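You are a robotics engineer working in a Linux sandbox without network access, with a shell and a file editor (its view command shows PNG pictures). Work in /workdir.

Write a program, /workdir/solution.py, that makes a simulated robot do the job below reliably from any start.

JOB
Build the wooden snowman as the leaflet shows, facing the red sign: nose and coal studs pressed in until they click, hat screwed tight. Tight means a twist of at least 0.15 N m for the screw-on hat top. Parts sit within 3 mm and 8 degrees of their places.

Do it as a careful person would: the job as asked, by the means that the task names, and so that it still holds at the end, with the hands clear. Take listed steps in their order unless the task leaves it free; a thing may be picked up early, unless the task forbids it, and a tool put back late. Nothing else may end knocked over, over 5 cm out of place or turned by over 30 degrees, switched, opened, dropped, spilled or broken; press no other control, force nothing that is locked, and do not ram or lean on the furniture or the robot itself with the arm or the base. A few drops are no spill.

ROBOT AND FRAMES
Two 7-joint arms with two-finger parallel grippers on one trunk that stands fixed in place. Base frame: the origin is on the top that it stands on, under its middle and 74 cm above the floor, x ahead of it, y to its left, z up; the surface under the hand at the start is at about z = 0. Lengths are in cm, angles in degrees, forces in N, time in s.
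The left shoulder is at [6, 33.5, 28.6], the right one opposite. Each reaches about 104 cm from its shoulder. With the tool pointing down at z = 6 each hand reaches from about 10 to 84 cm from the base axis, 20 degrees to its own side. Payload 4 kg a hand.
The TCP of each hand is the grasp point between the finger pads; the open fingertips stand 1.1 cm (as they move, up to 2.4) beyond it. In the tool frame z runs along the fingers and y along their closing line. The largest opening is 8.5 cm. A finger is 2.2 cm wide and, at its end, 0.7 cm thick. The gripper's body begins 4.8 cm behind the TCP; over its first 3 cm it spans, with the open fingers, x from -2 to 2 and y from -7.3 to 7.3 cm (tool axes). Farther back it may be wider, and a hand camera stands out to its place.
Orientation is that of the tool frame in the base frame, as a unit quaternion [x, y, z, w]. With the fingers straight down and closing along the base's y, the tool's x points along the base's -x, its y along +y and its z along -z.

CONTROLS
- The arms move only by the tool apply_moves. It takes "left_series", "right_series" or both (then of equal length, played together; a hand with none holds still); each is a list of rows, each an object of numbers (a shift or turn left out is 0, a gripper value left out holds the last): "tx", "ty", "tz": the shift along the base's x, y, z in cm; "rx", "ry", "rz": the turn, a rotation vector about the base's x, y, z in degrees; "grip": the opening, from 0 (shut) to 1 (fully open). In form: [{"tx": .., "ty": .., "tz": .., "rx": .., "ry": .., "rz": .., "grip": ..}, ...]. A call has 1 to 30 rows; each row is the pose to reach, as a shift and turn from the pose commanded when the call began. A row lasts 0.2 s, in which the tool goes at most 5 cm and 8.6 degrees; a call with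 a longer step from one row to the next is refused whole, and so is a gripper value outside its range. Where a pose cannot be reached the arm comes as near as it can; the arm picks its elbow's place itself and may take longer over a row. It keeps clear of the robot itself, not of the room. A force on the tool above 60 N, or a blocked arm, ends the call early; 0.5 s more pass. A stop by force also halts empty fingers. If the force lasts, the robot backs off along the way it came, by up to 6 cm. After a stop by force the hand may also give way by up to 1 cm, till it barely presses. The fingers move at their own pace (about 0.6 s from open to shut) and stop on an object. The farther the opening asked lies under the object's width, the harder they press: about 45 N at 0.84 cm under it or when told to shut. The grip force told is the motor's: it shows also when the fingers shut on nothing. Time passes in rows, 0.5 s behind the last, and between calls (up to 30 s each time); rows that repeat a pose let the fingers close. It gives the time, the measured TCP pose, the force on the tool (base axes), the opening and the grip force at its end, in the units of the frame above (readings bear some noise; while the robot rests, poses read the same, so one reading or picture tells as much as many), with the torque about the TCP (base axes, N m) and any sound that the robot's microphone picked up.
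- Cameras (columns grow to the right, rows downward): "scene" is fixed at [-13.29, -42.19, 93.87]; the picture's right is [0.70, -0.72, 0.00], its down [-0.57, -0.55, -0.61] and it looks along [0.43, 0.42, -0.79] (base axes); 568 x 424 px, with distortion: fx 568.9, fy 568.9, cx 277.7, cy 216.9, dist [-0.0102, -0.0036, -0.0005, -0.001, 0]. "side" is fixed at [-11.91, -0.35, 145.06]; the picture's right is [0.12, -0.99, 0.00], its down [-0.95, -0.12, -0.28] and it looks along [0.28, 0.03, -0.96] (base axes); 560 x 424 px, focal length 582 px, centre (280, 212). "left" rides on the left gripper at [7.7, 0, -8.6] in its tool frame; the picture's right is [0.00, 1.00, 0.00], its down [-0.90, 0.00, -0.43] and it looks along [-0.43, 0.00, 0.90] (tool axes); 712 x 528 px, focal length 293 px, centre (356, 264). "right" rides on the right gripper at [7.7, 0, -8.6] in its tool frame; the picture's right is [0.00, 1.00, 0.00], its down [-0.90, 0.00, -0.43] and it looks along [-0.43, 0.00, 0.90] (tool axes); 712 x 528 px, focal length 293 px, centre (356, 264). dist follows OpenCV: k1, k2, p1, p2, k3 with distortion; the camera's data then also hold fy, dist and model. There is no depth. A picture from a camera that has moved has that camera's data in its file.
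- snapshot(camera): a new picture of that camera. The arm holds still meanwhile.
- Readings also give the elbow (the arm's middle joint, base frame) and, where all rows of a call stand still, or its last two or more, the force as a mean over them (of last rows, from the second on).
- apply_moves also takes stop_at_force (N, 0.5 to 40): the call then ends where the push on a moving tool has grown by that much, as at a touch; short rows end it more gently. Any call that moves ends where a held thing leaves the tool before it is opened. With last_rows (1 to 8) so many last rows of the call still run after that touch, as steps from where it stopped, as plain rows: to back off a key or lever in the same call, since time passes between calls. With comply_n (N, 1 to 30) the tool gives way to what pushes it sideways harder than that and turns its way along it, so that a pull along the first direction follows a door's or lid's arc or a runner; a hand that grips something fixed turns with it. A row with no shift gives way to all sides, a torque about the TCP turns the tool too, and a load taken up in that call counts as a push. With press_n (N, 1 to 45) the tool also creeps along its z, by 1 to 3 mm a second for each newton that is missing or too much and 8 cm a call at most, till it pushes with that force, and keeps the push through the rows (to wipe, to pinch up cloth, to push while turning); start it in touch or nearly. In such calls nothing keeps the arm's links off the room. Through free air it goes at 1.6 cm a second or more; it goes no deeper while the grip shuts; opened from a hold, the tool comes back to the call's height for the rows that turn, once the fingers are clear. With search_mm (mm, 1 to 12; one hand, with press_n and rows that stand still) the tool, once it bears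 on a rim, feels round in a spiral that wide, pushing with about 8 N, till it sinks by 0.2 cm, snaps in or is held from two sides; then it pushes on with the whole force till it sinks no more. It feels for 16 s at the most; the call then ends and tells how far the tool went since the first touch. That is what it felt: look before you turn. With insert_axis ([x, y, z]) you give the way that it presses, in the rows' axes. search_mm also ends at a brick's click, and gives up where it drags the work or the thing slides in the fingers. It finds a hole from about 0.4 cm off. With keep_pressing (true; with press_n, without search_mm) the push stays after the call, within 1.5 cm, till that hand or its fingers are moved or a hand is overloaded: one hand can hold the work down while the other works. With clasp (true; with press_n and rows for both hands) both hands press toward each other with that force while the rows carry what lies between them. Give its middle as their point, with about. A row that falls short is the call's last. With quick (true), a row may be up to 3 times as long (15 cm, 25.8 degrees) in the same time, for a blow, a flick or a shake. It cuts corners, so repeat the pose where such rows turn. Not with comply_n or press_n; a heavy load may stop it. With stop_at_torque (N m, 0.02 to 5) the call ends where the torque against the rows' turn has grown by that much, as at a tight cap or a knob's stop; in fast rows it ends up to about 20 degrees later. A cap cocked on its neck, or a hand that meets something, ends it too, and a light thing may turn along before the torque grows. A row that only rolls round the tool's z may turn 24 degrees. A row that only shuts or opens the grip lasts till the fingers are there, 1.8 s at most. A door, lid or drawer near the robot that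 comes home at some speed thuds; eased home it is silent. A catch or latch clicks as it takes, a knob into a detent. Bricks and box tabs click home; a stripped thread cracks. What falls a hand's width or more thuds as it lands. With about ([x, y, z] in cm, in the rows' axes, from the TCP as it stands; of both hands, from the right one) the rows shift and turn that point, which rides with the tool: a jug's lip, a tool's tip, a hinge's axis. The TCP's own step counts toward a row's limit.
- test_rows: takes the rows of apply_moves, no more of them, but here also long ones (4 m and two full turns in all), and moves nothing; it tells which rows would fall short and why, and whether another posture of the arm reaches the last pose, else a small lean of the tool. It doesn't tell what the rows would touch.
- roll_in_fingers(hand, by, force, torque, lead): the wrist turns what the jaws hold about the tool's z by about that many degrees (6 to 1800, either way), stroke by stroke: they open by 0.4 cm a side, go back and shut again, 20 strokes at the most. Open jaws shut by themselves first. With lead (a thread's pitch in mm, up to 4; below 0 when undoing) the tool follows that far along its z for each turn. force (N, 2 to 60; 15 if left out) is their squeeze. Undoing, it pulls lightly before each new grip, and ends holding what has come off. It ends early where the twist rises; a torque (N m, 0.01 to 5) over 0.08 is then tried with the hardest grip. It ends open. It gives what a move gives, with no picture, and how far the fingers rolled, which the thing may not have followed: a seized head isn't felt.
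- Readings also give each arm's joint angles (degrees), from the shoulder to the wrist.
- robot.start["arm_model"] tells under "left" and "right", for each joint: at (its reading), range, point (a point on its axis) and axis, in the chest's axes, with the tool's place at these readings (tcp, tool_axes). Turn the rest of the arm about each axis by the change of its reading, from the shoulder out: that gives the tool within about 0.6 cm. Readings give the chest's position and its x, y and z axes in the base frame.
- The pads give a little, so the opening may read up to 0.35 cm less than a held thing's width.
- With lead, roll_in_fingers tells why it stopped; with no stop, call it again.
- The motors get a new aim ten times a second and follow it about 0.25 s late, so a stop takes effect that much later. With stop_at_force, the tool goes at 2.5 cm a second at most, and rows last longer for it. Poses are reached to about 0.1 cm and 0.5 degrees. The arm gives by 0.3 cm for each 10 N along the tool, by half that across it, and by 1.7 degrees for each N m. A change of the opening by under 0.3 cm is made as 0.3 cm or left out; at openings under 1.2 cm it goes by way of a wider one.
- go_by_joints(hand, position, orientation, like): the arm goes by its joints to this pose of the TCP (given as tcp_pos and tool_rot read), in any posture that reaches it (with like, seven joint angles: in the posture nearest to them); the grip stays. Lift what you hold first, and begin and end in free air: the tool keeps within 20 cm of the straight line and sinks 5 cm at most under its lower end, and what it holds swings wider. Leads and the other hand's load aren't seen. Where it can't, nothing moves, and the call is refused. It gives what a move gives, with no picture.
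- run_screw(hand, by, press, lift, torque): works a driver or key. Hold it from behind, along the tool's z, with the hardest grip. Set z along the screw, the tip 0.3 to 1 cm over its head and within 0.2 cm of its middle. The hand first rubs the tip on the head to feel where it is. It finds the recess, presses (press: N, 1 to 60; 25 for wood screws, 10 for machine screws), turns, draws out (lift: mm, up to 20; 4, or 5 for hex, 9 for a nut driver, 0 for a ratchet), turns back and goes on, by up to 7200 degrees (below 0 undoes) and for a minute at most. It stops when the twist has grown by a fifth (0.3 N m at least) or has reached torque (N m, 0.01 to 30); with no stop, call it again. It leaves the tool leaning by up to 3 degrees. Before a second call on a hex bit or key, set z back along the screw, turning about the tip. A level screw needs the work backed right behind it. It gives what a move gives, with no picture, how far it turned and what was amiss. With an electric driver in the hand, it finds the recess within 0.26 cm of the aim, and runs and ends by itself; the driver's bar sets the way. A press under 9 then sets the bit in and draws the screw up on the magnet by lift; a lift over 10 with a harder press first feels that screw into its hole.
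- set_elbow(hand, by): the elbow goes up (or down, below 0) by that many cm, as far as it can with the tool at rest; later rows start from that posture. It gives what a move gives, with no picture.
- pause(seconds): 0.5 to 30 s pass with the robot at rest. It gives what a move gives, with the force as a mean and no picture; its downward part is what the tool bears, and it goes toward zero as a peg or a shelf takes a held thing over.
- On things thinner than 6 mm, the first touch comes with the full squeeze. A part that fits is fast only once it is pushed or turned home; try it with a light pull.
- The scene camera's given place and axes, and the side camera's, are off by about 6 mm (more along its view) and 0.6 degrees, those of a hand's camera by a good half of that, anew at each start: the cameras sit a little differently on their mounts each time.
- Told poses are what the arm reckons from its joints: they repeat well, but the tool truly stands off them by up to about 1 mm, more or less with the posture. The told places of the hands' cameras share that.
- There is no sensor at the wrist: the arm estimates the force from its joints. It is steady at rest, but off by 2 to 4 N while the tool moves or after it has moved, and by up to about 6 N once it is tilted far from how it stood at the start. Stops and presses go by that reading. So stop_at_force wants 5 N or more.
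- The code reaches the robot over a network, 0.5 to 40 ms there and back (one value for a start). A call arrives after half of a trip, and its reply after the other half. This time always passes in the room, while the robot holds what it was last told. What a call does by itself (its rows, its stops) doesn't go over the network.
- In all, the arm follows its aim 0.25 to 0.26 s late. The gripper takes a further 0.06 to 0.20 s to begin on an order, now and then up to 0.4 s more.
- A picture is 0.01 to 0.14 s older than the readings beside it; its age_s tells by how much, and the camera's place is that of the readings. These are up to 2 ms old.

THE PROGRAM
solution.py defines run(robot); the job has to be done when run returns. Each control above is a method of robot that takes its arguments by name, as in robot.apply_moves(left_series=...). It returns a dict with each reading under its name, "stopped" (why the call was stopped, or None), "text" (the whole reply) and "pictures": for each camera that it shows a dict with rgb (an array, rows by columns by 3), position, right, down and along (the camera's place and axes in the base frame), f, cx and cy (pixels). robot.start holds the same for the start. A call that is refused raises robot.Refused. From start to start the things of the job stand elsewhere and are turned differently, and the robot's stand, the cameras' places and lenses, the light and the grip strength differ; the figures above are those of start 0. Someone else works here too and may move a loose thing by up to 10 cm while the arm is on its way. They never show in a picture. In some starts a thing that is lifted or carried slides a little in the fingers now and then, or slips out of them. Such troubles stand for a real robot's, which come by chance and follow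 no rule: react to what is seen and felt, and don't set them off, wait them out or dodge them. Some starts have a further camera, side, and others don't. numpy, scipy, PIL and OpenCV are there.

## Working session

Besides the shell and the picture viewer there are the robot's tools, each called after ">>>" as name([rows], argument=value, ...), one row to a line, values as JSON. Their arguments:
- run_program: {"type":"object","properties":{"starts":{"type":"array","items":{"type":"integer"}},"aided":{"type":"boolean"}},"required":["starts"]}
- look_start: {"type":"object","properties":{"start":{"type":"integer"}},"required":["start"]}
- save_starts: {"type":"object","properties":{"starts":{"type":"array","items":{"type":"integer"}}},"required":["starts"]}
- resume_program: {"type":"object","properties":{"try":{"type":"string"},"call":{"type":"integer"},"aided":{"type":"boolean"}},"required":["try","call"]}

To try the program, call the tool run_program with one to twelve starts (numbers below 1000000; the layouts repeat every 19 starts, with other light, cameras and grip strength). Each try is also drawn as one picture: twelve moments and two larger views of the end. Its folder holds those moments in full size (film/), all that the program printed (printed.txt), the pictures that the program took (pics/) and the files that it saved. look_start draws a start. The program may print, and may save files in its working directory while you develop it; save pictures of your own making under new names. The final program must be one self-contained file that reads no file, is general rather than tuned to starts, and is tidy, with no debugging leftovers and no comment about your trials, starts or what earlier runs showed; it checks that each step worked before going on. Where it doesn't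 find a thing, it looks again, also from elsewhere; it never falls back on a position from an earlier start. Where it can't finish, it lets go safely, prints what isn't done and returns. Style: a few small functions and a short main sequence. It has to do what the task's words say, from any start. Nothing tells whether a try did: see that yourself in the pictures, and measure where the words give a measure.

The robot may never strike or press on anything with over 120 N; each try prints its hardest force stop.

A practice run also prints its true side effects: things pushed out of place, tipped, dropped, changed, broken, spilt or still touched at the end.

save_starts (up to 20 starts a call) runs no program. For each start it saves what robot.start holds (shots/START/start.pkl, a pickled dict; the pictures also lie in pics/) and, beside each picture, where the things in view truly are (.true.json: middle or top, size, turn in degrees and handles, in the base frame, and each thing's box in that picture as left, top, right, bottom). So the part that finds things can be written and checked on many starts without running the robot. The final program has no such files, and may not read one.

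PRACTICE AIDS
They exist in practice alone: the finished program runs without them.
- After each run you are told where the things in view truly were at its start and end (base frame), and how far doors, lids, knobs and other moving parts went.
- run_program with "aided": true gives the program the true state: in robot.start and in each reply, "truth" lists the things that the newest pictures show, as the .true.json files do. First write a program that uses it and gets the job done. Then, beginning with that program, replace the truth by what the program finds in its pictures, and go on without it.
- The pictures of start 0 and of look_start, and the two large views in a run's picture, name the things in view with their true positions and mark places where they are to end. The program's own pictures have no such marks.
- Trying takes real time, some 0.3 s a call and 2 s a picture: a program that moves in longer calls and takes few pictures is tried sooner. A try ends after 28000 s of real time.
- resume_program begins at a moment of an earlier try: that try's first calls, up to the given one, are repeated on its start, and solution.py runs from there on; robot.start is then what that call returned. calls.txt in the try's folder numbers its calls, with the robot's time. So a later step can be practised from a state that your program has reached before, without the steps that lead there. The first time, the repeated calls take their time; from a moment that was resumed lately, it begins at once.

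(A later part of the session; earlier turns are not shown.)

```bash
cd /workdir; cat src/f_2find.py src/f_3eyes.py
```

```text
# ---------------------------------------------------------------- finding things

COMPASS = ring(1, 0, 12)[:, :2].T
ALONG = np.array([[.17], [.5], [.83]])
Find = namedtuple('Find', 'merit pose base', defaults=[None])
CONVINCING = 2.5


def sketch(name, floor):
    """A thing's rough look above a height on its axis: one piece for each colour, the widest first."""
    shape, pieces = SHAPES[kind(name)], []
    for colour in dict.fromkeys(piece.colour for piece in shape if piece.colour in COLOURS):
        points = np.vstack([piece.points for piece in shape if piece.colour == colour])
        points = points[np.unique(np.argmax(points @ np.r_[BEAD, apply(turn(Z, 22), BEAD)].T, axis=0))]
        pieces.append(Piece(colour, np.maximum(points, [-np.inf, -np.inf, floor])))
    return sorted(pieces, key=lambda piece: -np.ptp(piece.points[:, 0]))


def agreement(pictures, pieces, poses, play):
    """For each pose: how much of its outline has the right colour inside and not outside."""
    seen, right = np.full(len(poses), 1e-6), np.zeros(len(poses))
    for colour, points, _ in pieces:
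        points = carried(poses, points)
        middle = (points.max(1) + points.min(1))[:, None, None] / 2
        for picture in pictures:
            extremes = np.argmax(picture.project(points)[0] @ COMPASS, axis=1)
            corners = np.take_along_axis(points, extremes[..., None], 1)[:, :, None]
            sides, sight = np.roll(corners, -1, 1) - corners, picture.eye - middle
            scale, out = picture.focus / norm(sight, axis=-1), np.cross(unit(sight), sides)
            rim, weight, out = corners + ALONG * sides, norm(out, axis=-1) * scale / len(ALONG), unit(out)
            room = ((corners - middle) * out).sum(-1)
            margin = play * np.minimum(room, 6) + 1.1 / scale
            inner, usable = picture.evidence(colour, rim - np.minimum(margin, room)[..., None] * out)
            outer, also = picture.evidence(colour, rim + margin[..., None] * out)
            weight = weight * usable * also
            seen, right = seen + weight.sum((1, 2)), right + (weight * inner * (1 - outer)).sum((1, 2))
    return (right / seen - 0.25) * seen ** 0.4


def best_guess(judge, guesses, spread, posed):
    """Breeds from the guesses whose poses are judged best, with ever less play."""
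    chance = np.random.default_rng(len(guesses))
    for play in np.geomspace(0.45, 0.05, 11):
        merit = judge(posed(guesses), play)
        order = np.argsort(-merit)
        best = Find(merit[order[0]], posed(guesses[order[:1]])[0])
        guesses = np.tile(guesses[np.resize(order, 16)], (10, 1))
        guesses[16:] += chance.normal(0, 2 * play, guesses[16:].shape) * spread
    return best


def ground(cell, places):
    """The height of what a thing would rest on there."""
    level = np.zeros(len(places))
    if 'stand' in cell.things:
        level[norm(places[:, :2] - cell.things['stand'].pose[:2, 3], axis=1) < DISC] = PLATE
    if 'board' in cell.things:
        level[(abs(apply(inv(cell.things['board'].pose), places)[:, :2]) < [10.5, 5.2]).all(1)] = PLATE
    return level


def blobs(pictures, colour, points, size):
    """The indices of the points where the pictures show that colour, but not all round it."""
    def vote(places):
        like, usable = np.swapaxes([picture.evidence(colour, places) for picture in pictures], 0, 1)
        return (like * usable).sum(0) / (usable.sum(0) + 0.3)
    votes = vote(points)
    likely = np.flatnonzero(votes > 0.3)
    votes = votes[likely] - vote(points[likely, None] + ring(0.9 * size, 0, 6)).mean(1)
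    return likely[np.argsort(-votes)[:min((votes > 0.2).sum(), 100)]]


def resting(cell, pictures, name, tilt):
    """The best pose that the pictures offer for a thing that rests at about that tilt."""
    standing_in = kind(name) in ON_BOARD and not tilt
    pieces = sketch(name, SEATS[name].depth if standing_in else 0)
    colour, points, _ = pieces[name == 'brim' and not tilt]
    middle, size = points.mean(0), np.ptp(pieces[0].points[:, 0])

    def posed(guesses):
        poses = turn(Z, guesses[:, 3]) @ turn(Y, guesses[:, 4]) @ shift(-middle)
        return shift(guesses[:, :3] - lowest(name, poses)[:, None] * Z) @ poses

    step = min(0.3 * size, 3)
    places = block(np.arange(-3, 70, step), np.arange(-62, 62, step), 0)
    places[:, 2] = 0.4 if standing_in else ground(cell, places) * (name in SEATS)
    places = places[blobs(pictures, colour, places + apply(posed(np.array([[0, 0, 0, 0, tilt]]))[0], middle), size)]
    lying = tilt % 180 > 0
    yaws = range(-120, -59, 10) if name == 'leaflet' else range(0, 360, 20) if lying or name not in SEATS else [180]
    guesses = np.array([[*place, yaw, tilt] for place in places for yaw in yaws])
    if not len(guesses):
        return Find(0, None)
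    spread = step / 2, step / 2, 0, 10 * (len(yaws) > 1), 4 * lying
    find = best_guess(partial(agreement, pictures, pieces), guesses, spread, posed)
    return find._replace(merit=find.merit * (1.1 if tilt == FALLS.get(kind(name), [0])[0] else 1))


def seated(cell, pictures, name):
    """The best pose that the pictures offer for a part on its rod or in its hole."""
    def posed(guesses):
        return cell.seat(name) @ shift(abs(guesses[:, :1]) * Z) @ turn(X, guesses[:, 1]) @ turn(Y, guesses[:, 2])
    loose = name not in ON_ROD
    judge = partial(agreement, pictures, sketch(name, loose * SEATS[name].depth))
    find = best_guess(judge, block(np.arange(0, 1, 0.2), 0, 0), [0.15, 5 * loose, 5 * loose], posed)
    return find._replace(merit=1.2 * find.merit, base=cell.things[SEATS[name].base])


def locate(cell, pictures, name, handled):
    finds = [resting(cell, pictures, name, tilt) for tilt in FALLS.get(kind(name), [0])]
    if handled and name in SEATS and SEATS[name].base in cell.things:
        finds.append(seated(cell, pictures, name))
    log('   locate', name, *['%.1f' % f.merit for f in finds])  # DEBUG
    return max(finds, key=lambda find: find.merit)


def darkness(pictures, ball, poses):
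    """For each pose of a ball and each of its marks: how plainly a hole shows there; below 0 where none does."""
    marks = SHAPES[ball.name][1:]
    places = carried(poses, np.array([mark.points.mean(0) for mark in marks]))
    outward, total = np.array([mark.facing for mark in marks]) @ poses[:, :3, :3].swapaxes(1, 2), 0
    for picture in pictures:
        pixels, own = picture.showing(ball, places)
        scale = picture.focus / norm(picture.eye - places[0, 0])
        middle, around = (cv2.GaussianBlur(picture.like['hole'], (0, 0), cm * scale) for cm in (0.12, 0.45))
        facing = np.clip(4 * (unit(picture.eye - places) * outward).sum(-1) - 1.2, 0, 1)
        total += own * facing * (sample(middle - around, pixels) - 0.22)
    return total


def orientation(pictures, ball):
    """A ball's pose by its marks, and whether its front hole was seen."""
    half = BALLS[ball.name][1] / 2 * Z

    def posed(guesses):
        first, tilt, last = guesses.T
        return shift(apply(ball.pose, half)) @ turn(Z, first) @ turn(Y, tilt) @ turn(Z, last) @ shift(-half)

    def best(firsts, tilts, lasts, spread):
        return best_guess(lambda poses, _: darkness(pictures, ball, poses).sum(1), block(firsts, tilts, lasts), spread, posed)

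    find, around = best(range(0, 360, 4), 0, 0, [2, 0, 0]), range(0, 360, 10)
    if ball.base is None:
        others = best(range(0, 360, 4), 180, 0, [2, 0, 0]), best(around, range(25, 156, 10), around, [5, 5, 5])
        log('   orient', ball.name, *['%.2f' % f.merit for f in [find, *others]])  # DEBUG
        find = max(find._replace(merit=1.2 * find.merit + 0.15), *others, key=lambda find: find.merit)
    marks = darkness(pictures, ball, find.pose[None])[0]
    log('   marks', marks)  # DEBUG
    return find.pose, marks[0] > 0.12 and (ball.base is not None or marks[1:].sum() > 0.05)


def clutter(cell, pictures):
    """Spheres for the wall behind the leaflet, and for places that show neither bare table nor a known thing."""
    places, seen, bare = block(range(14, 71, 4), range(-72, 73, 4), 0), False, False
    for picture in pictures:
        picture.draw(cell)
        pixels, open_table = picture.showing(None, places[:, None] + ring(1.4, 0, 5))
        seen |= open_table.all(1)
        bare |= (open_table * sample(picture.like['table'], pixels)).max(1) > 0.05
    taken = places[seen & ~bare]
    wall = apply(cell.things['leaflet'].pose, 18 * Y) if 'leaflet' in cell.things else 48 * X
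    return np.r_[np.c_[taken + 4 * Z, np.full(len(taken), 4)], [[*wall + 1000 * X + 30 * Z, 1000]]]
# ---------------------------------------------------------------- keeping track of things

THINGS = ('stand', 'board', 'leaflet', *BALLS, 'brim', 'scarf', 'hat', 'tree', 'broom', 'twig1', 'twig2', 'nose',
          'stud1', 'stud2')
PICTURES_NEEDED = dict(stand=2, board=6, leaflet=6)
ROUGHNESS = dict(leaflet=.4, board=.05, broom=.08, twig=.06, scarf=.05, tree=.05, brim=.04)


def point_motion(pose, points):
    """How points that ride on a pose move with its six small shifts and turns."""
    axes = pose[:3, :3].T
    swing = np.radians(np.cross(axes, points[:, None] - pose[:3, 3]))
    return np.concatenate([np.broadcast_to(axes, swing.shape), swing], 1)


def nudged(pose, change):
    return pose @ pose_of(change[:3], Rotation.from_rotvec(change[3:], degrees=True).as_matrix())


class Filter:
    """A Kalman filter over the poses of all things, the cameras' mounts and the arms' errors, fed by outlines."""

    def __init__(self, cell):
        self.cell, self.matches = cell, {}
        self.lenses = {arm: Lens(arm) for arm in cell.arms}
        keys = [*cell.arms, *SIDE, *THINGS]
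        self.slots = {key: slice(6 * i, 6 * i + 6) for i, key in enumerate(keys)}
        self.doubt = np.zeros((6 * len(keys), 6 * len(keys)))
        for lens in self.lenses.values():
            self.loosen(lens, lens.pose, (.3, .3, .45, .35, .35, .35))

    def slot(self, node):
        return self.slots[getattr(node, 'name', node)]

    def roll_doubt(self, thing):
        return np.sqrt(abs(np.diag(self.doubt)[self.slot(thing)][5]))

    def reset(self, node):
        self.doubt[self.slot(node)] = self.doubt[:, self.slot(node)] = 0

    def loosen(self, node, frame, spread):
        """Admits that a pose may be off by so many cm and degrees along and about a frame's axes."""
        own = inv(node.pose) @ frame
        spread = np.c_[point_motion(own, np.zeros((1, 3)))[0], np.r_[np.zeros((3, 3)), own[:3, :3].T]].T * spread
        self.doubt[self.slot(node), self.slot(node)] += spread @ spread.T

    def shifts(self, picture, thing, points, out, is_round):
        """How far each point moves outward in the picture with each of the unknowns; a round outline shows no roll."""
        camera, rows = picture.camera, np.zeros((len(points), len(self.doubt)))
        local = apply(inv(camera), points)
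        across = np.c_[out, -(out * local[:, :2]).sum(1) / local[:, 2]] * picture.focus / local[:, 2:] @ camera[:3, :3].T
        links = [(picture.lens, camera, -1), (picture.arm, picture.tool @ picture.arm.local, -1)]
        axis = thing.pose[:3, 2]
        spin = is_round * (point_motion(thing.pose, points)[:, 5] * across).sum(1)
        while thing is not None:
            links.append((thing, thing.pose, 1))
            thing = thing.base
        for node, pose, sign in links:
            motion = np.einsum('nkj,nj->nk', point_motion(pose, points), across)
            rows[:, self.slot(node)] += sign * (motion - np.outer(spin, np.r_[0, 0, 0, axis @ pose[:3, :3]]))
        return rows

    def measure(self, picture, index, change, share):
        """What one patch's edges tell, as normal equations; the patch as a whole may be a little off or swollen."""
        _, thing, piece, _ = picture.patches[index]
        points, pixels, out = picture.rim(index)
        if len(points) < 4:
            return 0
        rows = self.shifts(picture, thing, points, out, piece.facing is None and kind(thing.name) in PROFILES)
        unsure = (np.sqrt(abs((rows @ self.doubt * rows).sum(1))) + 1) * share
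        rough = 0.25 + ROUGHNESS.get(kind(thing.name), 0.02) * picture.focus / norm(points[0] - picture.eye)
        gaps, plain = picture.edges(piece.colour, pixels, out, np.clip(2.5 * unsure + rough, 2, 16))
        trust = plain * (plain > 0.2) / (1 + (gaps / (0.4 + 0.6 * rough + unsure)) ** 2) ** 2
        self.matches[thing.name].extend((plain > 0.2) & (abs(gaps) < 1 + rough))
        full = np.c_[rows, gaps + rows @ change, 0.7 * rough * out, np.full(len(out), rough)] * np.sqrt(trust)[:, None] / 0.6
        full = full.T @ full
        return full[:-3, :-3] - full[:-3, -3:] @ np.linalg.solve(full[-3:, -3:] + np.eye(3), full[-3:, :-3])

    def refine(self, picture, names=THINGS):
        """Fits the outlines of these things to a picture's edges, and notes which points found their edge."""
        for arm, lens in self.lenses.items():
            if abs(picture.joints[arm] - lens.joints).max() > 12:
                self.reset(arm)
                arm.local, lens.joints = SAME, picture.joints[arm]
                self.loosen(arm, arm.pose, (.07, .07, .07, .1, .1, .1))
        size = len(self.doubt)
        change = np.zeros(size)
        picture.draw(self.cell)
        for share in (1, .7, .4, .2, .1):
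            self.matches.update({name: [] for name in names})
            full = np.zeros((size + 1, size + 1))
            for index, patch in enumerate(picture.patches):
                if patch.thing and patch.thing.name in names:
                    full += self.measure(picture, index, change, share)
            doubt = np.linalg.solve(np.eye(size) + self.doubt @ full[:-1, :-1], self.doubt)
            step, change = doubt @ full[:-1, -1] - change, doubt @ full[:-1, -1]
            for node in (*self.cell.arms, *self.lenses.values(), *self.cell.things.values()):
                node.local = nudged(node.local, step[self.slot(node)])
            picture.draw(self.cell)
        self.doubt = (doubt + doubt.T) / 2

    def fit(self, name):
        """The share of a thing's outline that found its edge in the last picture; 1 if little of it showed."""
        return np.mean(self.matches[name]) if len(self.matches[name]) > 15 else 1


class Lens(Thing):
    """A hand's camera, with the table's colour as it sees it and the posture that the arm's error was found in."""

    def __init__(self, arm):
        super().__init__(arm.hand, arm, MOUNT)
        self.table, self.joints = np.array([130, 165, 140]), np.full(7, np.inf)


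class Eyes(Filter):
    """Finds the things, follows them from picture to picture, and notices when one is gone."""

    def __init__(self, cell):
        super().__init__(cell)
        self.pictures, self.lost, self.riders = [], {}, {}
        self.kit = {name: Thing(name, None, SAME) for name in THINGS}

    def put(self, name, base, local, roll_known=True):
        thing = self.cell.things[name] = self.kit[name]
        thing.base, thing.local = base, local
        self.lost.pop(name, None)
        self.cell.ghosts.pop(name, None)
        self.reset(thing)
        self.unsettle(thing)
        self.loosen(thing, thing.pose, (0, 0, 0, 0, 0, 40 * (name in BALLS and not roll_known)))
        self.cell.things.update({rider: self.kit[rider] for rider in self.riders.pop(name, ())})

    def swap(self, name):
        """Lets a part and its twin change names if both lie loose, and tells whether they did."""
        twins = [thing for thing in self.cell.things.values() if kind(thing.name) == kind(name) and thing.base is None]
        for thing, local in zip(twins, [twin.local for twin in reversed(twins)]):
            self.put(thing.name, None, local, self.roll_doubt(thing) < 15)
        return len(twins) > 1

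    def family(self, name):
        return [name] + [other for other, thing in self.cell.things.items() if thing.rides_on(self.kit[name])]

    def forget(self, name):
        """Notes a thing as lost; the arms still avoid its place. What is on it comes back with it."""
        if name in self.cell.things:
            self.lost[name], self.riders[name] = self.kit[name].pose[:3, 3], self.family(name)[1:]
            self.cell.fastened.discard(name)
            bodies = [self.cell.things.pop(each).body() for each in self.family(name)]
            if not isinstance(self.kit[name].base, Arm):
                self.cell.ghosts[name] = np.vstack(bodies)

    def unsettle(self, thing):
        """Admits that a thing may have moved a little, in the ways that are open to it."""
        pose = thing.pose
        self.loosen(thing, pose, (0, 0, 0, 0, 0, 3 * (thing.name in BALLS or thing.name not in SEATS)))
        if isinstance(thing.base, Arm):
            self.loosen(thing, thing.base.pose @ shift(1.5 * Z), (.2, .02, .2, .5, 2, .5))
        elif thing.base is None:
            lying = abs(pose[2, 2]) < 0.995
            slack = 0.3 if thing.name in SEATS else 0.7
            self.loosen(thing, shift(pose[:3, 3]), (slack, slack, .15 * lying, 0, 0, 5 * lying))
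            self.loosen(thing, pose, (0, 0, 0, 3 * lying, 3 * lying, 0))
        elif thing.name in ON_ROD:
            self.loosen(thing, pose, (.02, .02, .3 * (thing.name == 'hat'), 0, 0, 0))
        elif thing.name not in self.cell.fastened:
            self.loosen(thing, pose @ shift(0.7 * Z), (.02, .02, .2, 2, 2, 0))

    def stir(self, *names):
        """Admits that a touch may have moved the stand and these things."""
        for name, thing in self.cell.things.items():
            if name in ('stand', *names):
                self.unsettle(thing)

    def is_amiss(self, picture, thing, expected):
        """Whether a thing isn't where it is thought to be; one that is expected there has to fit well."""
        shows, own, bare = picture.colouring(thing)
        if expected or self.fit(thing.name) < .5 or shows and bare > .5: log('     see', thing.name, '*' * expected, '%d %.2f %.2f' % (shows, own, bare), len(self.matches[thing.name]), '%.2f' % np.mean(self.matches[thing.name] or [0]))  # DEBUG
        pinned = thing.name in ON_ROD[:-1] and self.cell.is_seated(ON_ROD[ON_ROD.index(thing.name) + 1])
        if pinned or isinstance(thing.base, Arm):
            return False
        return shows and (bare > 0.7 or expected and (own < 0.35 or self.fit(thing.name) < 0.3))

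    def look(self, arm, *expected):
        """Takes a picture and fits all things to it. What is amiss is sought anew, and raises Trouble."""
        picture = Picture(self.cell, arm, self.lenses[arm])
        self.pictures = self.pictures[-7:] + [picture]
        self.refine(picture)
        unfit = [name for name in self.cell.things if self.fit(name) < 0.45]
        if unfit:
            log('     refit', *['%s %.2f' % (n, self.fit(n)) for n in unfit])  # DEBUG
            for name in 2 * unfit:
                self.unsettle(self.kit[name])
            self.refine(picture, {each for name in unfit for each in self.family(name)})
        amiss = [name for name, thing in self.cell.things.items() if self.is_amiss(picture, thing, name in expected)]
        for name in amiss:
            self.forget(name)
        if amiss:
            self.find(1)
            raise Trouble(f'not where it should be: {", ".join(amiss)}')

    def is_missing(self, name):
        return name not in self.cell.things and not any(name in riders for riders in self.riders.values())

    def find(self, count, enough=CONVINCING):
        """Seeks what is missing in the last so many pictures, the large things first. Mere hints are noted."""
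        pictures = self.pictures[-count:]
        for name in [name for name in THINGS if count >= PICTURES_NEEDED.get(name, 1)]:
            missing = list(filter(self.is_missing, BALLS if name in BALLS else [name]))
            for picture in pictures if missing else ():
                picture.draw(self.cell)
            finds = {rival: locate(self.cell, pictures, rival, self.kit[rival].base is not None) for rival in missing}
            name = max(finds, key=lambda rival: finds[rival].merit, default=None)
            merit, pose, base = finds[name] if name else Find(0, None)
            if merit > enough:
                self.put(name, base, inv(base.pose) @ pose if base else pose, roll_known=False)
                for picture in sorted(pictures, key=lambda picture: norm(picture.eye - pose[:3, 3])):
                    self.refine(picture, self.family(name))
            elif merit > 0.4 * enough and count > 2:
                self.lost[name] = pose[:3, 3]

    def orient(self, ball, count):
        """Finds how a ball is turned from the last so many pictures, and tells whether its front was seen."""
        pose, sure = orientation(self.pictures[-count:], ball)
        if ball.base is None:
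            pose = shift((ground(self.cell, pose[None, :3, 3])[0] - lowest(ball.name, pose)) * Z) @ pose
        self.put(ball.name, ball.base, inv(ball.base.pose) @ pose if ball.base else pose, roll_known=sure)
        self.refine(self.pictures[-1], [ball.name])
        return sure
```

```bash
cd /workdir; cat src/g_plan.py; cat dev/log.py
```

```text
# ---------------------------------------------------------------- planning moves

Way = namedtuple('Way', 'value arm index path joints')
# Where a part is to go, from what way off, whether its roll is free, and whether the other hand needs room there.
Goal = namedtuple('Goal', 'pose way any_roll helped', defaults=[False])
ROLLS = turn(Z, np.arange(0, 360, 7.5))
VIEWS = np.concatenate([ROLLS[::2] @ lean(0, tilt) for tilt in range(-90, 60, 15)])
HOVER, LIFT = 8.0, 3.5
SPARE, LOOSE = 1.4, 0.8


def parking(arm):
    pose = shift(10, 62 * SIDE[arm.hand], 38) @ lean(-90 * SIDE[arm.hand], 0)
    return pose, posture(arm.hand, pose, 0, False)[0]


def is_parked(arm):
    return norm(arm.pose[:3, 3] - parking(arm)[0][:3, 3]) < 2


def approach(tools, way):
    """Straight paths that end at these tool poses and begin that far away."""
    shares = np.linspace(1, 0, min(int(norm(way, axis=-1).max() / 1.2), 8) + 2)
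    return shift(shares[:, None] * np.reshape(way, (-1, 1, 3))) @ tools[:, None]


def rate(cell, arm, paths, widths, skip=()):
    """For each path of tool poses: how roomy and easy it is (up to 1; below 0: impossible), and its first posture."""
    spheres = cell.obstacles(arm, skip, planning=True)
    near = spheres[norm(spheres[:, :3] - paths[:, -1, :3, 3].mean(0), axis=1) - spheres[:, 3] < 55]
    merit, joints = np.ones(len(paths)), np.zeros((len(paths), 7))
    for tools in paths.swapaxes(0, 1)[::-1]:
        for width in widths:
            able = merit > 0
            room, height = hand_gaps(tools[able], width, near)
            tips, rest = room[:, :4].min(1), np.minimum(room, height)[:, 4:].min(1)
            clear = (tips > 0.08) & (rest > 0.25) & (height.min(1) > 0.08)
            value = 0.4 * np.minimum(tips / 0.8, 1) + 0.6 * np.minimum(rest / 1.8, 1)
            merit[able] = np.minimum(merit[able], np.where(clear, value, -1))
    able = merit > 0
    if able.any():
        few = np.unique(np.linspace(0, paths.shape[1] - 1, 4).round().astype(int))
        ease, joints[able] = best_postures(arm.hand, paths[able][:, few], spheres, arm.joints)
        merit[able] = np.where(ease > 0, (merit[able] + ease) / 2, -1)
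    return merit, joints


def crossing(cell, arm, tools):
    """The cost of reaching across the table, and past the other arm while that is at work."""
    wrists, other = tools[:, :3] @ [0, 0, -HAND, 1], cell.other(arm)
    cost = 0.005 * np.maximum(-SIDE[arm.hand] * heading((wrists - shoulder(arm.hand)).T) - 45, 0)
    past = SIDE[arm.hand] * (apply(other.pose, -HAND * Z)[1] - wrists[:, 1]) + 25
    return cost + 0.025 * np.maximum(past, 0) * cell.is_busy(other)


def pick_best(cell, arm, paths, merit, joints, costs):
    value = merit - costs - crossing(cell, arm, paths[:, -1]) - 0.07 * is_parked(arm)
    value = value + cell.chance.normal(0, 0.015 + cell.daring, len(merit))
    index = np.argmax(np.where(merit > 0, value, -np.inf))
    return [Way(value[index], arm, index, paths[index], joints[index])] if merit[index] > 0 else []


def best_of(ways):
    return max(ways, key=lambda way: way.value, default=None)


def best_way(cell, paths, widths, skip=(), costs=0, arms=None):
    """The best arm and path among these; None if none is possible."""
    return best_of([way for arm in arms or cell.arms
                    for way in pick_best(cell, arm, paths, *rate(cell, arm, paths, widths, skip), costs)])


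def grips(name, pose, hold, tilt):
    """Tool poses in a part's frame, all round its axis; the first comes from above, its fingertips off the ground."""
    yaw, plumb = heading(-pose[2, :2] * np.sign(tilt + 0.1)), angle(pose[:3, 2], Z)
    tilt = np.sign(tilt) * plumb if abs(abs(tilt) - plumb) < 8 else tilt
    tool = pose @ shift(0, 0, hold.height) @ lean(yaw, tilt)
    spare, side, down = tool[2, 3] - lowest(name, pose) - hold.ledge - 0.13, abs(tool[2, 0]), -tool[2, 2]
    if down < 0.3:
        return None
    edge = PAD if side < 0.05 else np.clip((spare - hold.depth * down) / side, min(spare / (side + down), PAD), PAD)
    depth = min(hold.depth, (spare - edge * side) / down)
    if min(edge, depth) < 0.18:
        return None
    return ROLLS @ inv(pose) @ tool @ shift(np.sign(tool[2, 0]) * (PAD - edge), 0, depth - fingertip(hold.width))


def lift_of(part):
    """The way that a part is lifted: out of its hole, or straight up."""
    return LIFT * (part.pose[:3, 2] if isinstance(part.base, Thing) else Z)


def delivering(cell, arm, tools, goal):
    """The paths on which these tool poses bring a part to its goal, and their costs."""
    barring = np.maximum(SIDE[arm.hand] * tools[:, 1, 2] - 0.15, 0)
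    return approach(tools, goal.way), crossing(cell, arm, tools) + 2 * barring * goal.helped


def delivery_merit(cell, arm, around, goal, hold, skip):
    """How well an arm can bring a part to its goal with each of these grips; below 0: not at all."""
    paths, costs = delivering(cell, arm, goal.pose @ around, goal)
    merit = rate(cell, arm, paths, (hold.width, hold.width + LOOSE), skip)[0]
    return np.where((merit > 0) & (costs < 0.7), np.maximum(merit - costs, 0.01), -1)


def plan_transfer(cell, part, goal, holds):
    """How to take a part so that it can be brought to a goal: the way to it, the grip and the hold."""
    name, pose, lift, best, cost = part.name, part.pose, lift_of(part), None, 0
    for hold, tilt in [(hold, tilt) for hold in holds for tilt in hold.tilts]:
        around = grips(name, pose, hold, tilt)
        if around is None or best and best[0].value > 0.9 - cost:
            continue
        level = abs((pose @ around)[:, 2, 1]) < 0.15
        tools, widths = pose @ around[level], (hold.width, min(hold.width + SPARE, OPEN))
        paths = np.concatenate([approach(tools, -HOVER * tools[:, :3, 2]), approach(tools, lift)[:, ::-1]], 1)
        for arm in cell.arms if level.any() else ():
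            merit, joints = rate(cell, arm, paths, widths, [name])
            if merit.max() > 0:
                ends = delivery_merit(cell, arm, around, goal, hold, [name])
                merit = np.minimum(merit, ends.max() if goal.any_roll else ends[level])
            for found in pick_best(cell, arm, paths, merit, joints, cost):
                if best is None or found.value > best[0].value:
                    best = found, around[level][found.index], hold
        cost += 0.08 * (best is not None)
    return best


def clearance(cell, arm, spheres, postures):
    """The room that the arm, the hand and its load have in each posture, and where TCP and wrist are."""
    tools, elbow, wrist = forward(arm.hand, postures)
    room, load = np.minimum(*hand_gaps(tools, arm.width, spheres)).min(1), cell.load(arm)
    room = np.minimum(room, arm_gap(arm.hand, tools, elbow, wrist, spheres) + 1)
    if load:
        body = placed(load.local, BODIES[kind(load.name)])
        centres = carried(tools, body[:, :3])
        room = np.minimum(room, (centres[..., 2] - body[:, 3]).min(1))
        for i, part in enumerate(centres):
            near = spheres[norm(spheres[:, :3] - part[0], axis=1) - spheres[:, 3] < 20]
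            gaps = norm(part[:, None] - near[:, :3], axis=-1) - near[:, 3] - body[:, 3:]
            room[i] = gaps.min(initial=room[i])
    return room, np.c_[tools[:, :3, 3], wrist / 3]


def between(corners, degrees):
    legs = [np.linspace(a, b, int((abs(b - a) * JOINT_EFFORT).max() / degrees) + 2)[1:]
            for a, b in zip(corners, corners[1:]) if abs(b - a).max() > 0.5]
    return np.vstack([corners[:1]] + legs)


def displaced(hand, joints, way, back=0):
    """The posture with the tool shifted and drawn back, as far as the arm gets."""
    for share in (1, 0.7, 0.4):
        pose = shift(share * way) @ forward(hand, joints)[0] @ shift(0, 0, -share * back)
        found = nearest_posture(hand, pose, joints) if norm(way) + back else None
        if found is not None and joint_margin(found) > 0:
            return found
    return joints


def arches(cell, arm, ends):
    """Ever higher ways between two postures; with a load, side steps are tried before more height."""
    places = forward(arm.hand, ends)[0][:, :3, 3]
    for height, attempt in itertools.product(range(3, 39, 5), range(8 if cell.load(arm) else 2)):
        tops = [displaced(arm.hand, end, max(height - place[2], 0) * Z, cell.chance.uniform(0, 6) * (attempt > 0))
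                for end, place in zip(ends, places)]
        middle = np.mean(tops, axis=0)
        aside = forward(arm.hand, np.array(tops))[0][:, :3, 3].mean(0) + cell.chance.normal(0, [11, 11, 2])
        middle = displaced(arm.hand, middle, (aside - forward(arm.hand, middle)[0][:3, 3]) * (attempt > 0))
        yield [ends[0], tops[0], middle, tops[1], ends[1]]


def grown_way(cell, arm, ends, is_free):
    """A way between two postures, by growing a tree of free moves from either end till they meet."""
    trees = [[ends[0]]], [[ends[1]]]
    for attempt in range(400):
        order = trees[::1 if attempt % 2 else -1]
        target = order[0][cell.chance.integers(len(order[0]))][-1] + cell.chance.normal(0, 6, 7)
        target = displaced(arm.hand, target, cell.chance.normal(0, 10, 3) + 4 * Z, cell.chance.uniform(0, 8))
        tips = []
        for tree in order:
            branch = min(tree, key=lambda branch: abs(branch[-1] - target) @ JOINT_EFFORT)
            line = between([branch[-1], target], 2.5)
            reached = np.cumprod(is_free(line)).sum()
            tips.append(branch + [line[max(reached - 1, 0)]])
            tree += tips[-1:] * int(reached > 2)
            met, target = reached == len(line), tips[-1][-1]
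        if met:
            first, last = tips[::1 if attempt % 2 else -1]
            return first + last[-2::-1]
    raise Trouble(f'there is no free way for the {arm.hand} arm')


def route(cell, arm, joints):
    """Postures that lead to these joint angles clear of everything; near both ends the room may be less."""
    start, spheres = nearest_posture(arm.hand, arm.pose, arm.joints), cell.obstacles(arm)
    ends = np.array([arm.joints if start is None else start, joints])
    rooms, places = clearance(cell, arm, spheres, ends)

    def is_free(postures, wanted=1.2):
        room, where = clearance(cell, arm, spheres, postures)
        needed = np.minimum((rooms + 0.1 * norm(where[:, None] - places, axis=-1)).min(1) - 0.2, wanted)
        return (room > needed) & (joint_margin(postures) > min(joint_margin(ends[0]), -4) - 1)

    for corners in arches(cell, arm, ends):
        if is_free(between(corners, 2.5), 1.8).all():
            return corners
    log('   tree search')  # DEBUG
    corners, short = grown_way(cell, arm, ends, is_free), []
    while corners:
        farthest = next((i for i in range(len(corners) - 1, 1, -1) if is_free(between(corners[:i + 1:i], 2.5)).all()), 1)
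        short, corners = short + corners[:1], corners[farthest:]
    return short


def drive(cell, arm, corners):
    """Follows a route in hops, short ones with a load."""
    for joints in between(corners, 20 if cell.load(arm) else 55)[1:]:
        arm.hop(forward(arm.hand, joints)[0], joints)


def park(cell, arm):
    """Takes an arm out of the way; if the other one bars its way, that one goes first."""
    if is_parked(arm):
        return
    try:
        corners = route(cell, arm, parking(arm)[1])
    except Trouble:
        drive(cell, cell.other(arm), route(cell, cell.other(arm), parking(cell.other(arm))[1]))
        corners = route(cell, arm, parking(arm)[1])
    drive(cell, arm, corners)


def reach(cell, way, width, purpose):
    """Brings an arm to the start of a way, the other one parked, and notes where it will go and how it gets out."""
    if way is None:
        raise Trouble(f'there is no way {purpose}')
    arm, empty = way.arm, cell.load(way.arm) is None
    if not cell.is_busy(cell.other(arm)):
        park(cell, cell.other(arm))
    if empty:
        arm.fingers(min(width, arm.width))
    drive(cell, arm, route(cell, arm, way.joints))
    if norm(arm.pose[:3, 3] - way.path[0, :3, 3]) > 0.5:
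        arm.move(way.path[0])
    if empty:
        arm.fingers(width)
    ahead = [nearest_posture(arm.hand, tool, arm.joints) for tool in way.path[[len(way.path) // 2, -1]]]
    arm.way_out, arm.course = (way.path[0, :3, 3], width), [joints for joints in ahead if joints is not None]
    return arm


def back_out(cell, arm):
    """Opens a hand that carries nothing, and withdraws the way that it came."""
    way_out, arm.way_out, arm.course = arm.way_out, None, []
    arm.ease()
    if way_out:
        place, width = way_out
        if cell.load(arm) is None:
            arm.fingers(max(width, arm.width))
        if norm(place - arm.pose[:3, 3]) > 0.5:
            arm.step(place - arm.pose[:3, 3], speed=8)


def view(cell, point, directions, distance, arms=None):
    """Brings a free hand to where its camera sees a point from about one of these directions; returns its arm.

    Where it is better, the camera looks between the open fingers.
    """
    arms, between_fingers = arms or [arm for arm in cell.arms if not cell.is_busy(arm)], np.repeat([0, 1], len(VIEWS))
    tools = shift(point) @ np.r_[VIEWS, VIEWS] @ shift(-CAMERA - distance * SIGHTS[between_fingers])
    backs = unit(tools[:, :3] @ [*CAMERA, 1] - point)
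    off = np.arccos(np.clip((backs @ unit(np.reshape(directions, (-1, 3))).T).max(1), -1, 1))
    spheres = cell.obstacles(arms[0], planning=True)
    spheres = spheres[norm(spheres[:, :3] - point, axis=1) - spheres[:, 3] < distance]
    hidden = sum((norm(point + far * backs[:, None] - spheres[:, :3], axis=-1) < spheres[:, 3]).any(1)
                 for far in np.geomspace(3.5, distance, 9))
    costs = 1.1 * off ** 2 + 0.2 * hidden + 0.15 * between_fingers
    way = best_way(cell, approach(tools, Z / 2), [2, OPEN], costs=costs, arms=arms)
    arm = reach(cell, way, way and (OPEN if between_fingers[way.index] else way.arm.width), 'to look there')
    arm.way_out, arm.course = None, []
    return arm

# ================================================================ DEV ONLY
import pickle, time, os
np.set_printoptions(precision=2, suppress=True, linewidth=220)
NAMES = {'snowman stand': 'stand', 'big snowball': 'big', 'middle snowball': 'middle', 'snowman head': 'head', 'knitted scarf ring': 'scarf', 'top hat brim': 'brim', 'twig arm': 'twig', 'little fir tree': 'tree', 'toy broom': 'broom', 'screw-on hat top': 'hat', 'carrot nose': 'nose', 'coal stud': 'stud', 'peg board': 'board', 'snowman leaflet': 'leaflet'}
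MIDDLE = dict(stud=1, nose=1.8, twig=3.05, broom=4.4, tree=3.55, hat=1.2, brim=.55, scarf=.45, big=2.7, middle=2.25, head=1.85, stand=9.3, board=.9)
def true_poses(truth):
    P = []
    for t in truth:
        n = NAMES.get(t['name'])
        if not n: continue
        c = np.array(t['centre'], float); a = t['yaw']
        if n in ('stand', 'big', 'middle', 'head'): T = shift(c[0], c[1], t['foot_top_z'][0]) @ turn(Z, a - 90)
        elif n == 'stud': T = shift(c) @ turn(Z, a + 180) @ turn(Y, 180 - t['tilt']) @ shift(0, 0, -1)
        elif n == 'nose': T = shift(c) @ turn(Z, a) @ turn(Y, t['tilt']) @ shift(0, 0, -1.8)
        elif n == 'leaflet': T = shift(c[0], c[1], 0) @ turn(Z, a) @ shift(0, -9.65, 0)
        else: T = shift(c[0], c[1], t['foot_top_z'][0]) @ turn(Z, a)
        P.append((n, T, t))
    return P
LOGFILE = 'log.txt'
def log(*a):
    open(LOGFILE, 'a').write(' '.join(str(x) for x in a) + '\n')
class Spy:
    def __init__(s, robot):
        s.robot, s.n, s.start, s.Refused, s.last = robot, 0, robot.start, robot.Refused, robot.start
    def __getattr__(s, name):
        def call(**kw):
            s.n += 1
            try: r = getattr(s.robot, name)(**kw)
            except s.Refused as e:
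                log(f'[{s.n}] {name} REFUSED {e}'); raise
            s.last = r
            if name == 'snapshot': return r
            h = kw.get('hand') or ('left' if 'left_series' in kw else 'right'); g = lambda k: np.array(r[h + '_' + k])
            opt = {k: v for k, v in kw.items() if k in ('stop_at_force', 'press_n', 'search_mm', 'by', 'stop_at_torque')}
            if 'like' in kw: opt = 'dq %d' % abs(g('joint angles') - kw['like']).max()
            ex = {k: v for k, v in r.items() if not k.startswith(('left_', 'right_', 'chest', 'left joints', 'right joints', 'stopped', 'stops so')) and k not in ('text', 'truth', 'pictures', 't')}
            log(f"[{s.n}] {r['t']:.0f}s", name[:5], h[0], g('tcp_pos'), 'F', g('contact_force'), 'w', g('gripper_width'), g('joint angles').round().astype(int), opt or '', ex or '', (r['stopped'] or '')[:90], 'REACH' if 'out of reach' in r['text'] else '')
            return r
        return call
def traced(f):
    def g(cell, *a, **k):
        log('>>', f.__name__, *[x for x in a if isinstance(x, str)])
        try: return f(cell, *a, **k)
        except Trouble as e:
            if not hasattr(e, 'told'): log('!!', f.__name__, e)
            e.told = 1; raise
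    g.__name__ = f.__name__
    return g
for _n in 'survey search face inspect take put_down set_aside set_up fetch insert straighten click_in hold_stand screw_tight clear_away nudge'.split():
    if _n in globals(): globals()[_n] = traced(globals()[_n])
_plan_transfer = plan_transfer
def plan_transfer(cell, part, goal, holds):
    t = time.process_time(); p = _plan_transfer(cell, part, goal, holds)
    log('   plan', part.name, part.pose[:3, 3], goal.pose[:3, 3], None if p is None else (p[0].arm.hand, round(float(p[0].value), 2), 'h', p[2].height, 'tilt %.0f' % angle(-p[1][:3, 2], Z), 'cam', 'low' if p[1][2, 0] < 0 else 'high'), '%.1fs' % (time.process_time() - t))
    return p
_reach = reach
def reach(cell, way, width, purpose):
    if way: log('   way', purpose, way.arm.hand, round(float(way.value), 2), 'z', way.path[-1][:3, 2], 'x', way.path[-1][:3, 0])
    return _reach(cell, way, width, purpose)
def state_of(cell):
    key = lambda b: getattr(b, 'hand', None) or getattr(b, 'name', None)
    return dict(things={n: (key(t.base), t.local) for n, t in cell.things.items()}, handled={n: key(t.base) for n, t in cell.eyes.kit.items()}, doubt=cell.eyes.doubt.astype(np.float32), clutter=cell.clutter, site=cell.site, fastened=set(cell.fastened), ghosts=dict(cell.ghosts), riders=dict(cell.eyes.riders),
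                arms={a.hand: dict(local=a.local, bias=a.bias, held_width=a.held_width, way_out=a.way_out, course=a.course, attempts=a.attempts) for a in cell.arms}, lenses={l.name: dict(local=l.local, table=l.table, joints=l.joints) for l in cell.eyes.lenses.values()})
def restore(cell, s):
    bases = {**{a.hand: a for a in cell.arms}, **cell.eyes.kit, None: None}; cell.things.clear()
    for n, b in s['handled'].items(): cell.eyes.kit[n].base = bases[b]
    for n, (b, local) in s['things'].items():
        t = cell.things[n] = cell.eyes.kit[n]; t.base, t.local = bases[b], local
    cell.eyes.doubt, cell.clutter, cell.site, cell.fastened = s['doubt'].astype(float), s['clutter'], s['site'], set(s['fastened'])
    cell.ghosts, cell.eyes.riders = s.get('ghosts', {}), s.get('riders', {})
    for a in cell.arms: a.__dict__.update(s['arms'][a.hand]); cell.eyes.lenses[a].__dict__.update(s['lenses'][a.hand])
def errors(cell, truth):
    E = {}
    for m, t in cell.things.items():
        C = [(apply(t.pose, MIDDLE[n] * Z) - tr['centre'], T, tr) for n, T, tr in true_poses(truth) if n == kind(m) and n in MIDDLE]
        if C:
            d, T, tr = min(C, key=lambda c: norm(c[0]))
            if norm(d) < 2.5 or kind(m) not in ('stud', 'twig') or len(C) > 1:
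                E[m] = d, (heading(t.pose[:, 0]) - heading(T[:, 0]) + 180) % 360 - 180 if m in ('stand', *BALLS) else angle(t.pose[:3, 2], Z) - (180 - tr['tilt'] if kind(m) == 'stud' else tr['tilt'])
    return E
_look = Eyes.look
OPS, DEPTH = [], [0]
def recorded(f):
    def g(s, *a, **k):
        if not DEPTH[0]: OPS.append((f.__name__, [('node', getattr(x, 'hand', None) or x.name) if isinstance(x, (Arm, Thing)) else x for x in a], k))
        DEPTH[0] += 1
        try: return f(s, *a, **k)
        finally: DEPTH[0] -= 1
    return g
for _n in 'put forget unsettle stir find orient swap'.split(): setattr(Eyes, _n, recorded(getattr(Eyes, _n)))
def spied_look(s, arm, *expected):
    cell = s.cell; before = state_of(cell); s.k = getattr(s, 'k', 0) + 1
    log(f'[{cell.robot.n + 1}] look {s.k}', arm.hand, *expected[:2])
    ops = OPS[:]; OPS.clear(); DEPTH[0] += 1
    try: _look(s, arm, *expected)
    finally:
        DEPTH[0] -= 1
        r = {**arm.reply, **cell.robot.last}
        if 'pictures' in r and arm.hand in r['pictures']:
            r['pictures'] = {arm.hand: {k: v for k, v in r['pictures'][arm.hand].items() if k != 'rgb'}}
            pickle.dump(dict(before=before, ops=ops, reply=r, hand=arm.hand, expected=expected, call=cell.robot.n), open('look_%03d.pkl' % s.k, 'wb'))
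        if 'truth' in r:
            E = errors(cell, r['truth']); ref = E.get('stand', [0 * Z])[0]; out = []
            for m, (d, a) in E.items():
                t = cell.things[m]; d = d - ref * (t.base is not None)
                if t.base in cell.arms or m in expected[:2] or norm(d) > .3 or abs(a) > 4 and (m not in BALLS or s.roll_doubt(t) < 15): out.append(f"{m}{'*' * (t.base in cell.arms)}{d}{a:.0f}")
            if out: log('     err', *out)
Eyes.look = spied_look
_run = run
_next_step, T0 = next_step, time.time()
def next_step(cell):
    if time.time() - T0 > 3300 and LOGFILE == 'log.txt': print('DEV TIME CAP'); return None
    return _next_step(cell)
def run(robot):
    t, w = time.process_time(), time.time()
    try: _run(Spy(robot))
    finally: log('cpu', time.process_time() - t, 'real', time.time() - w)
```

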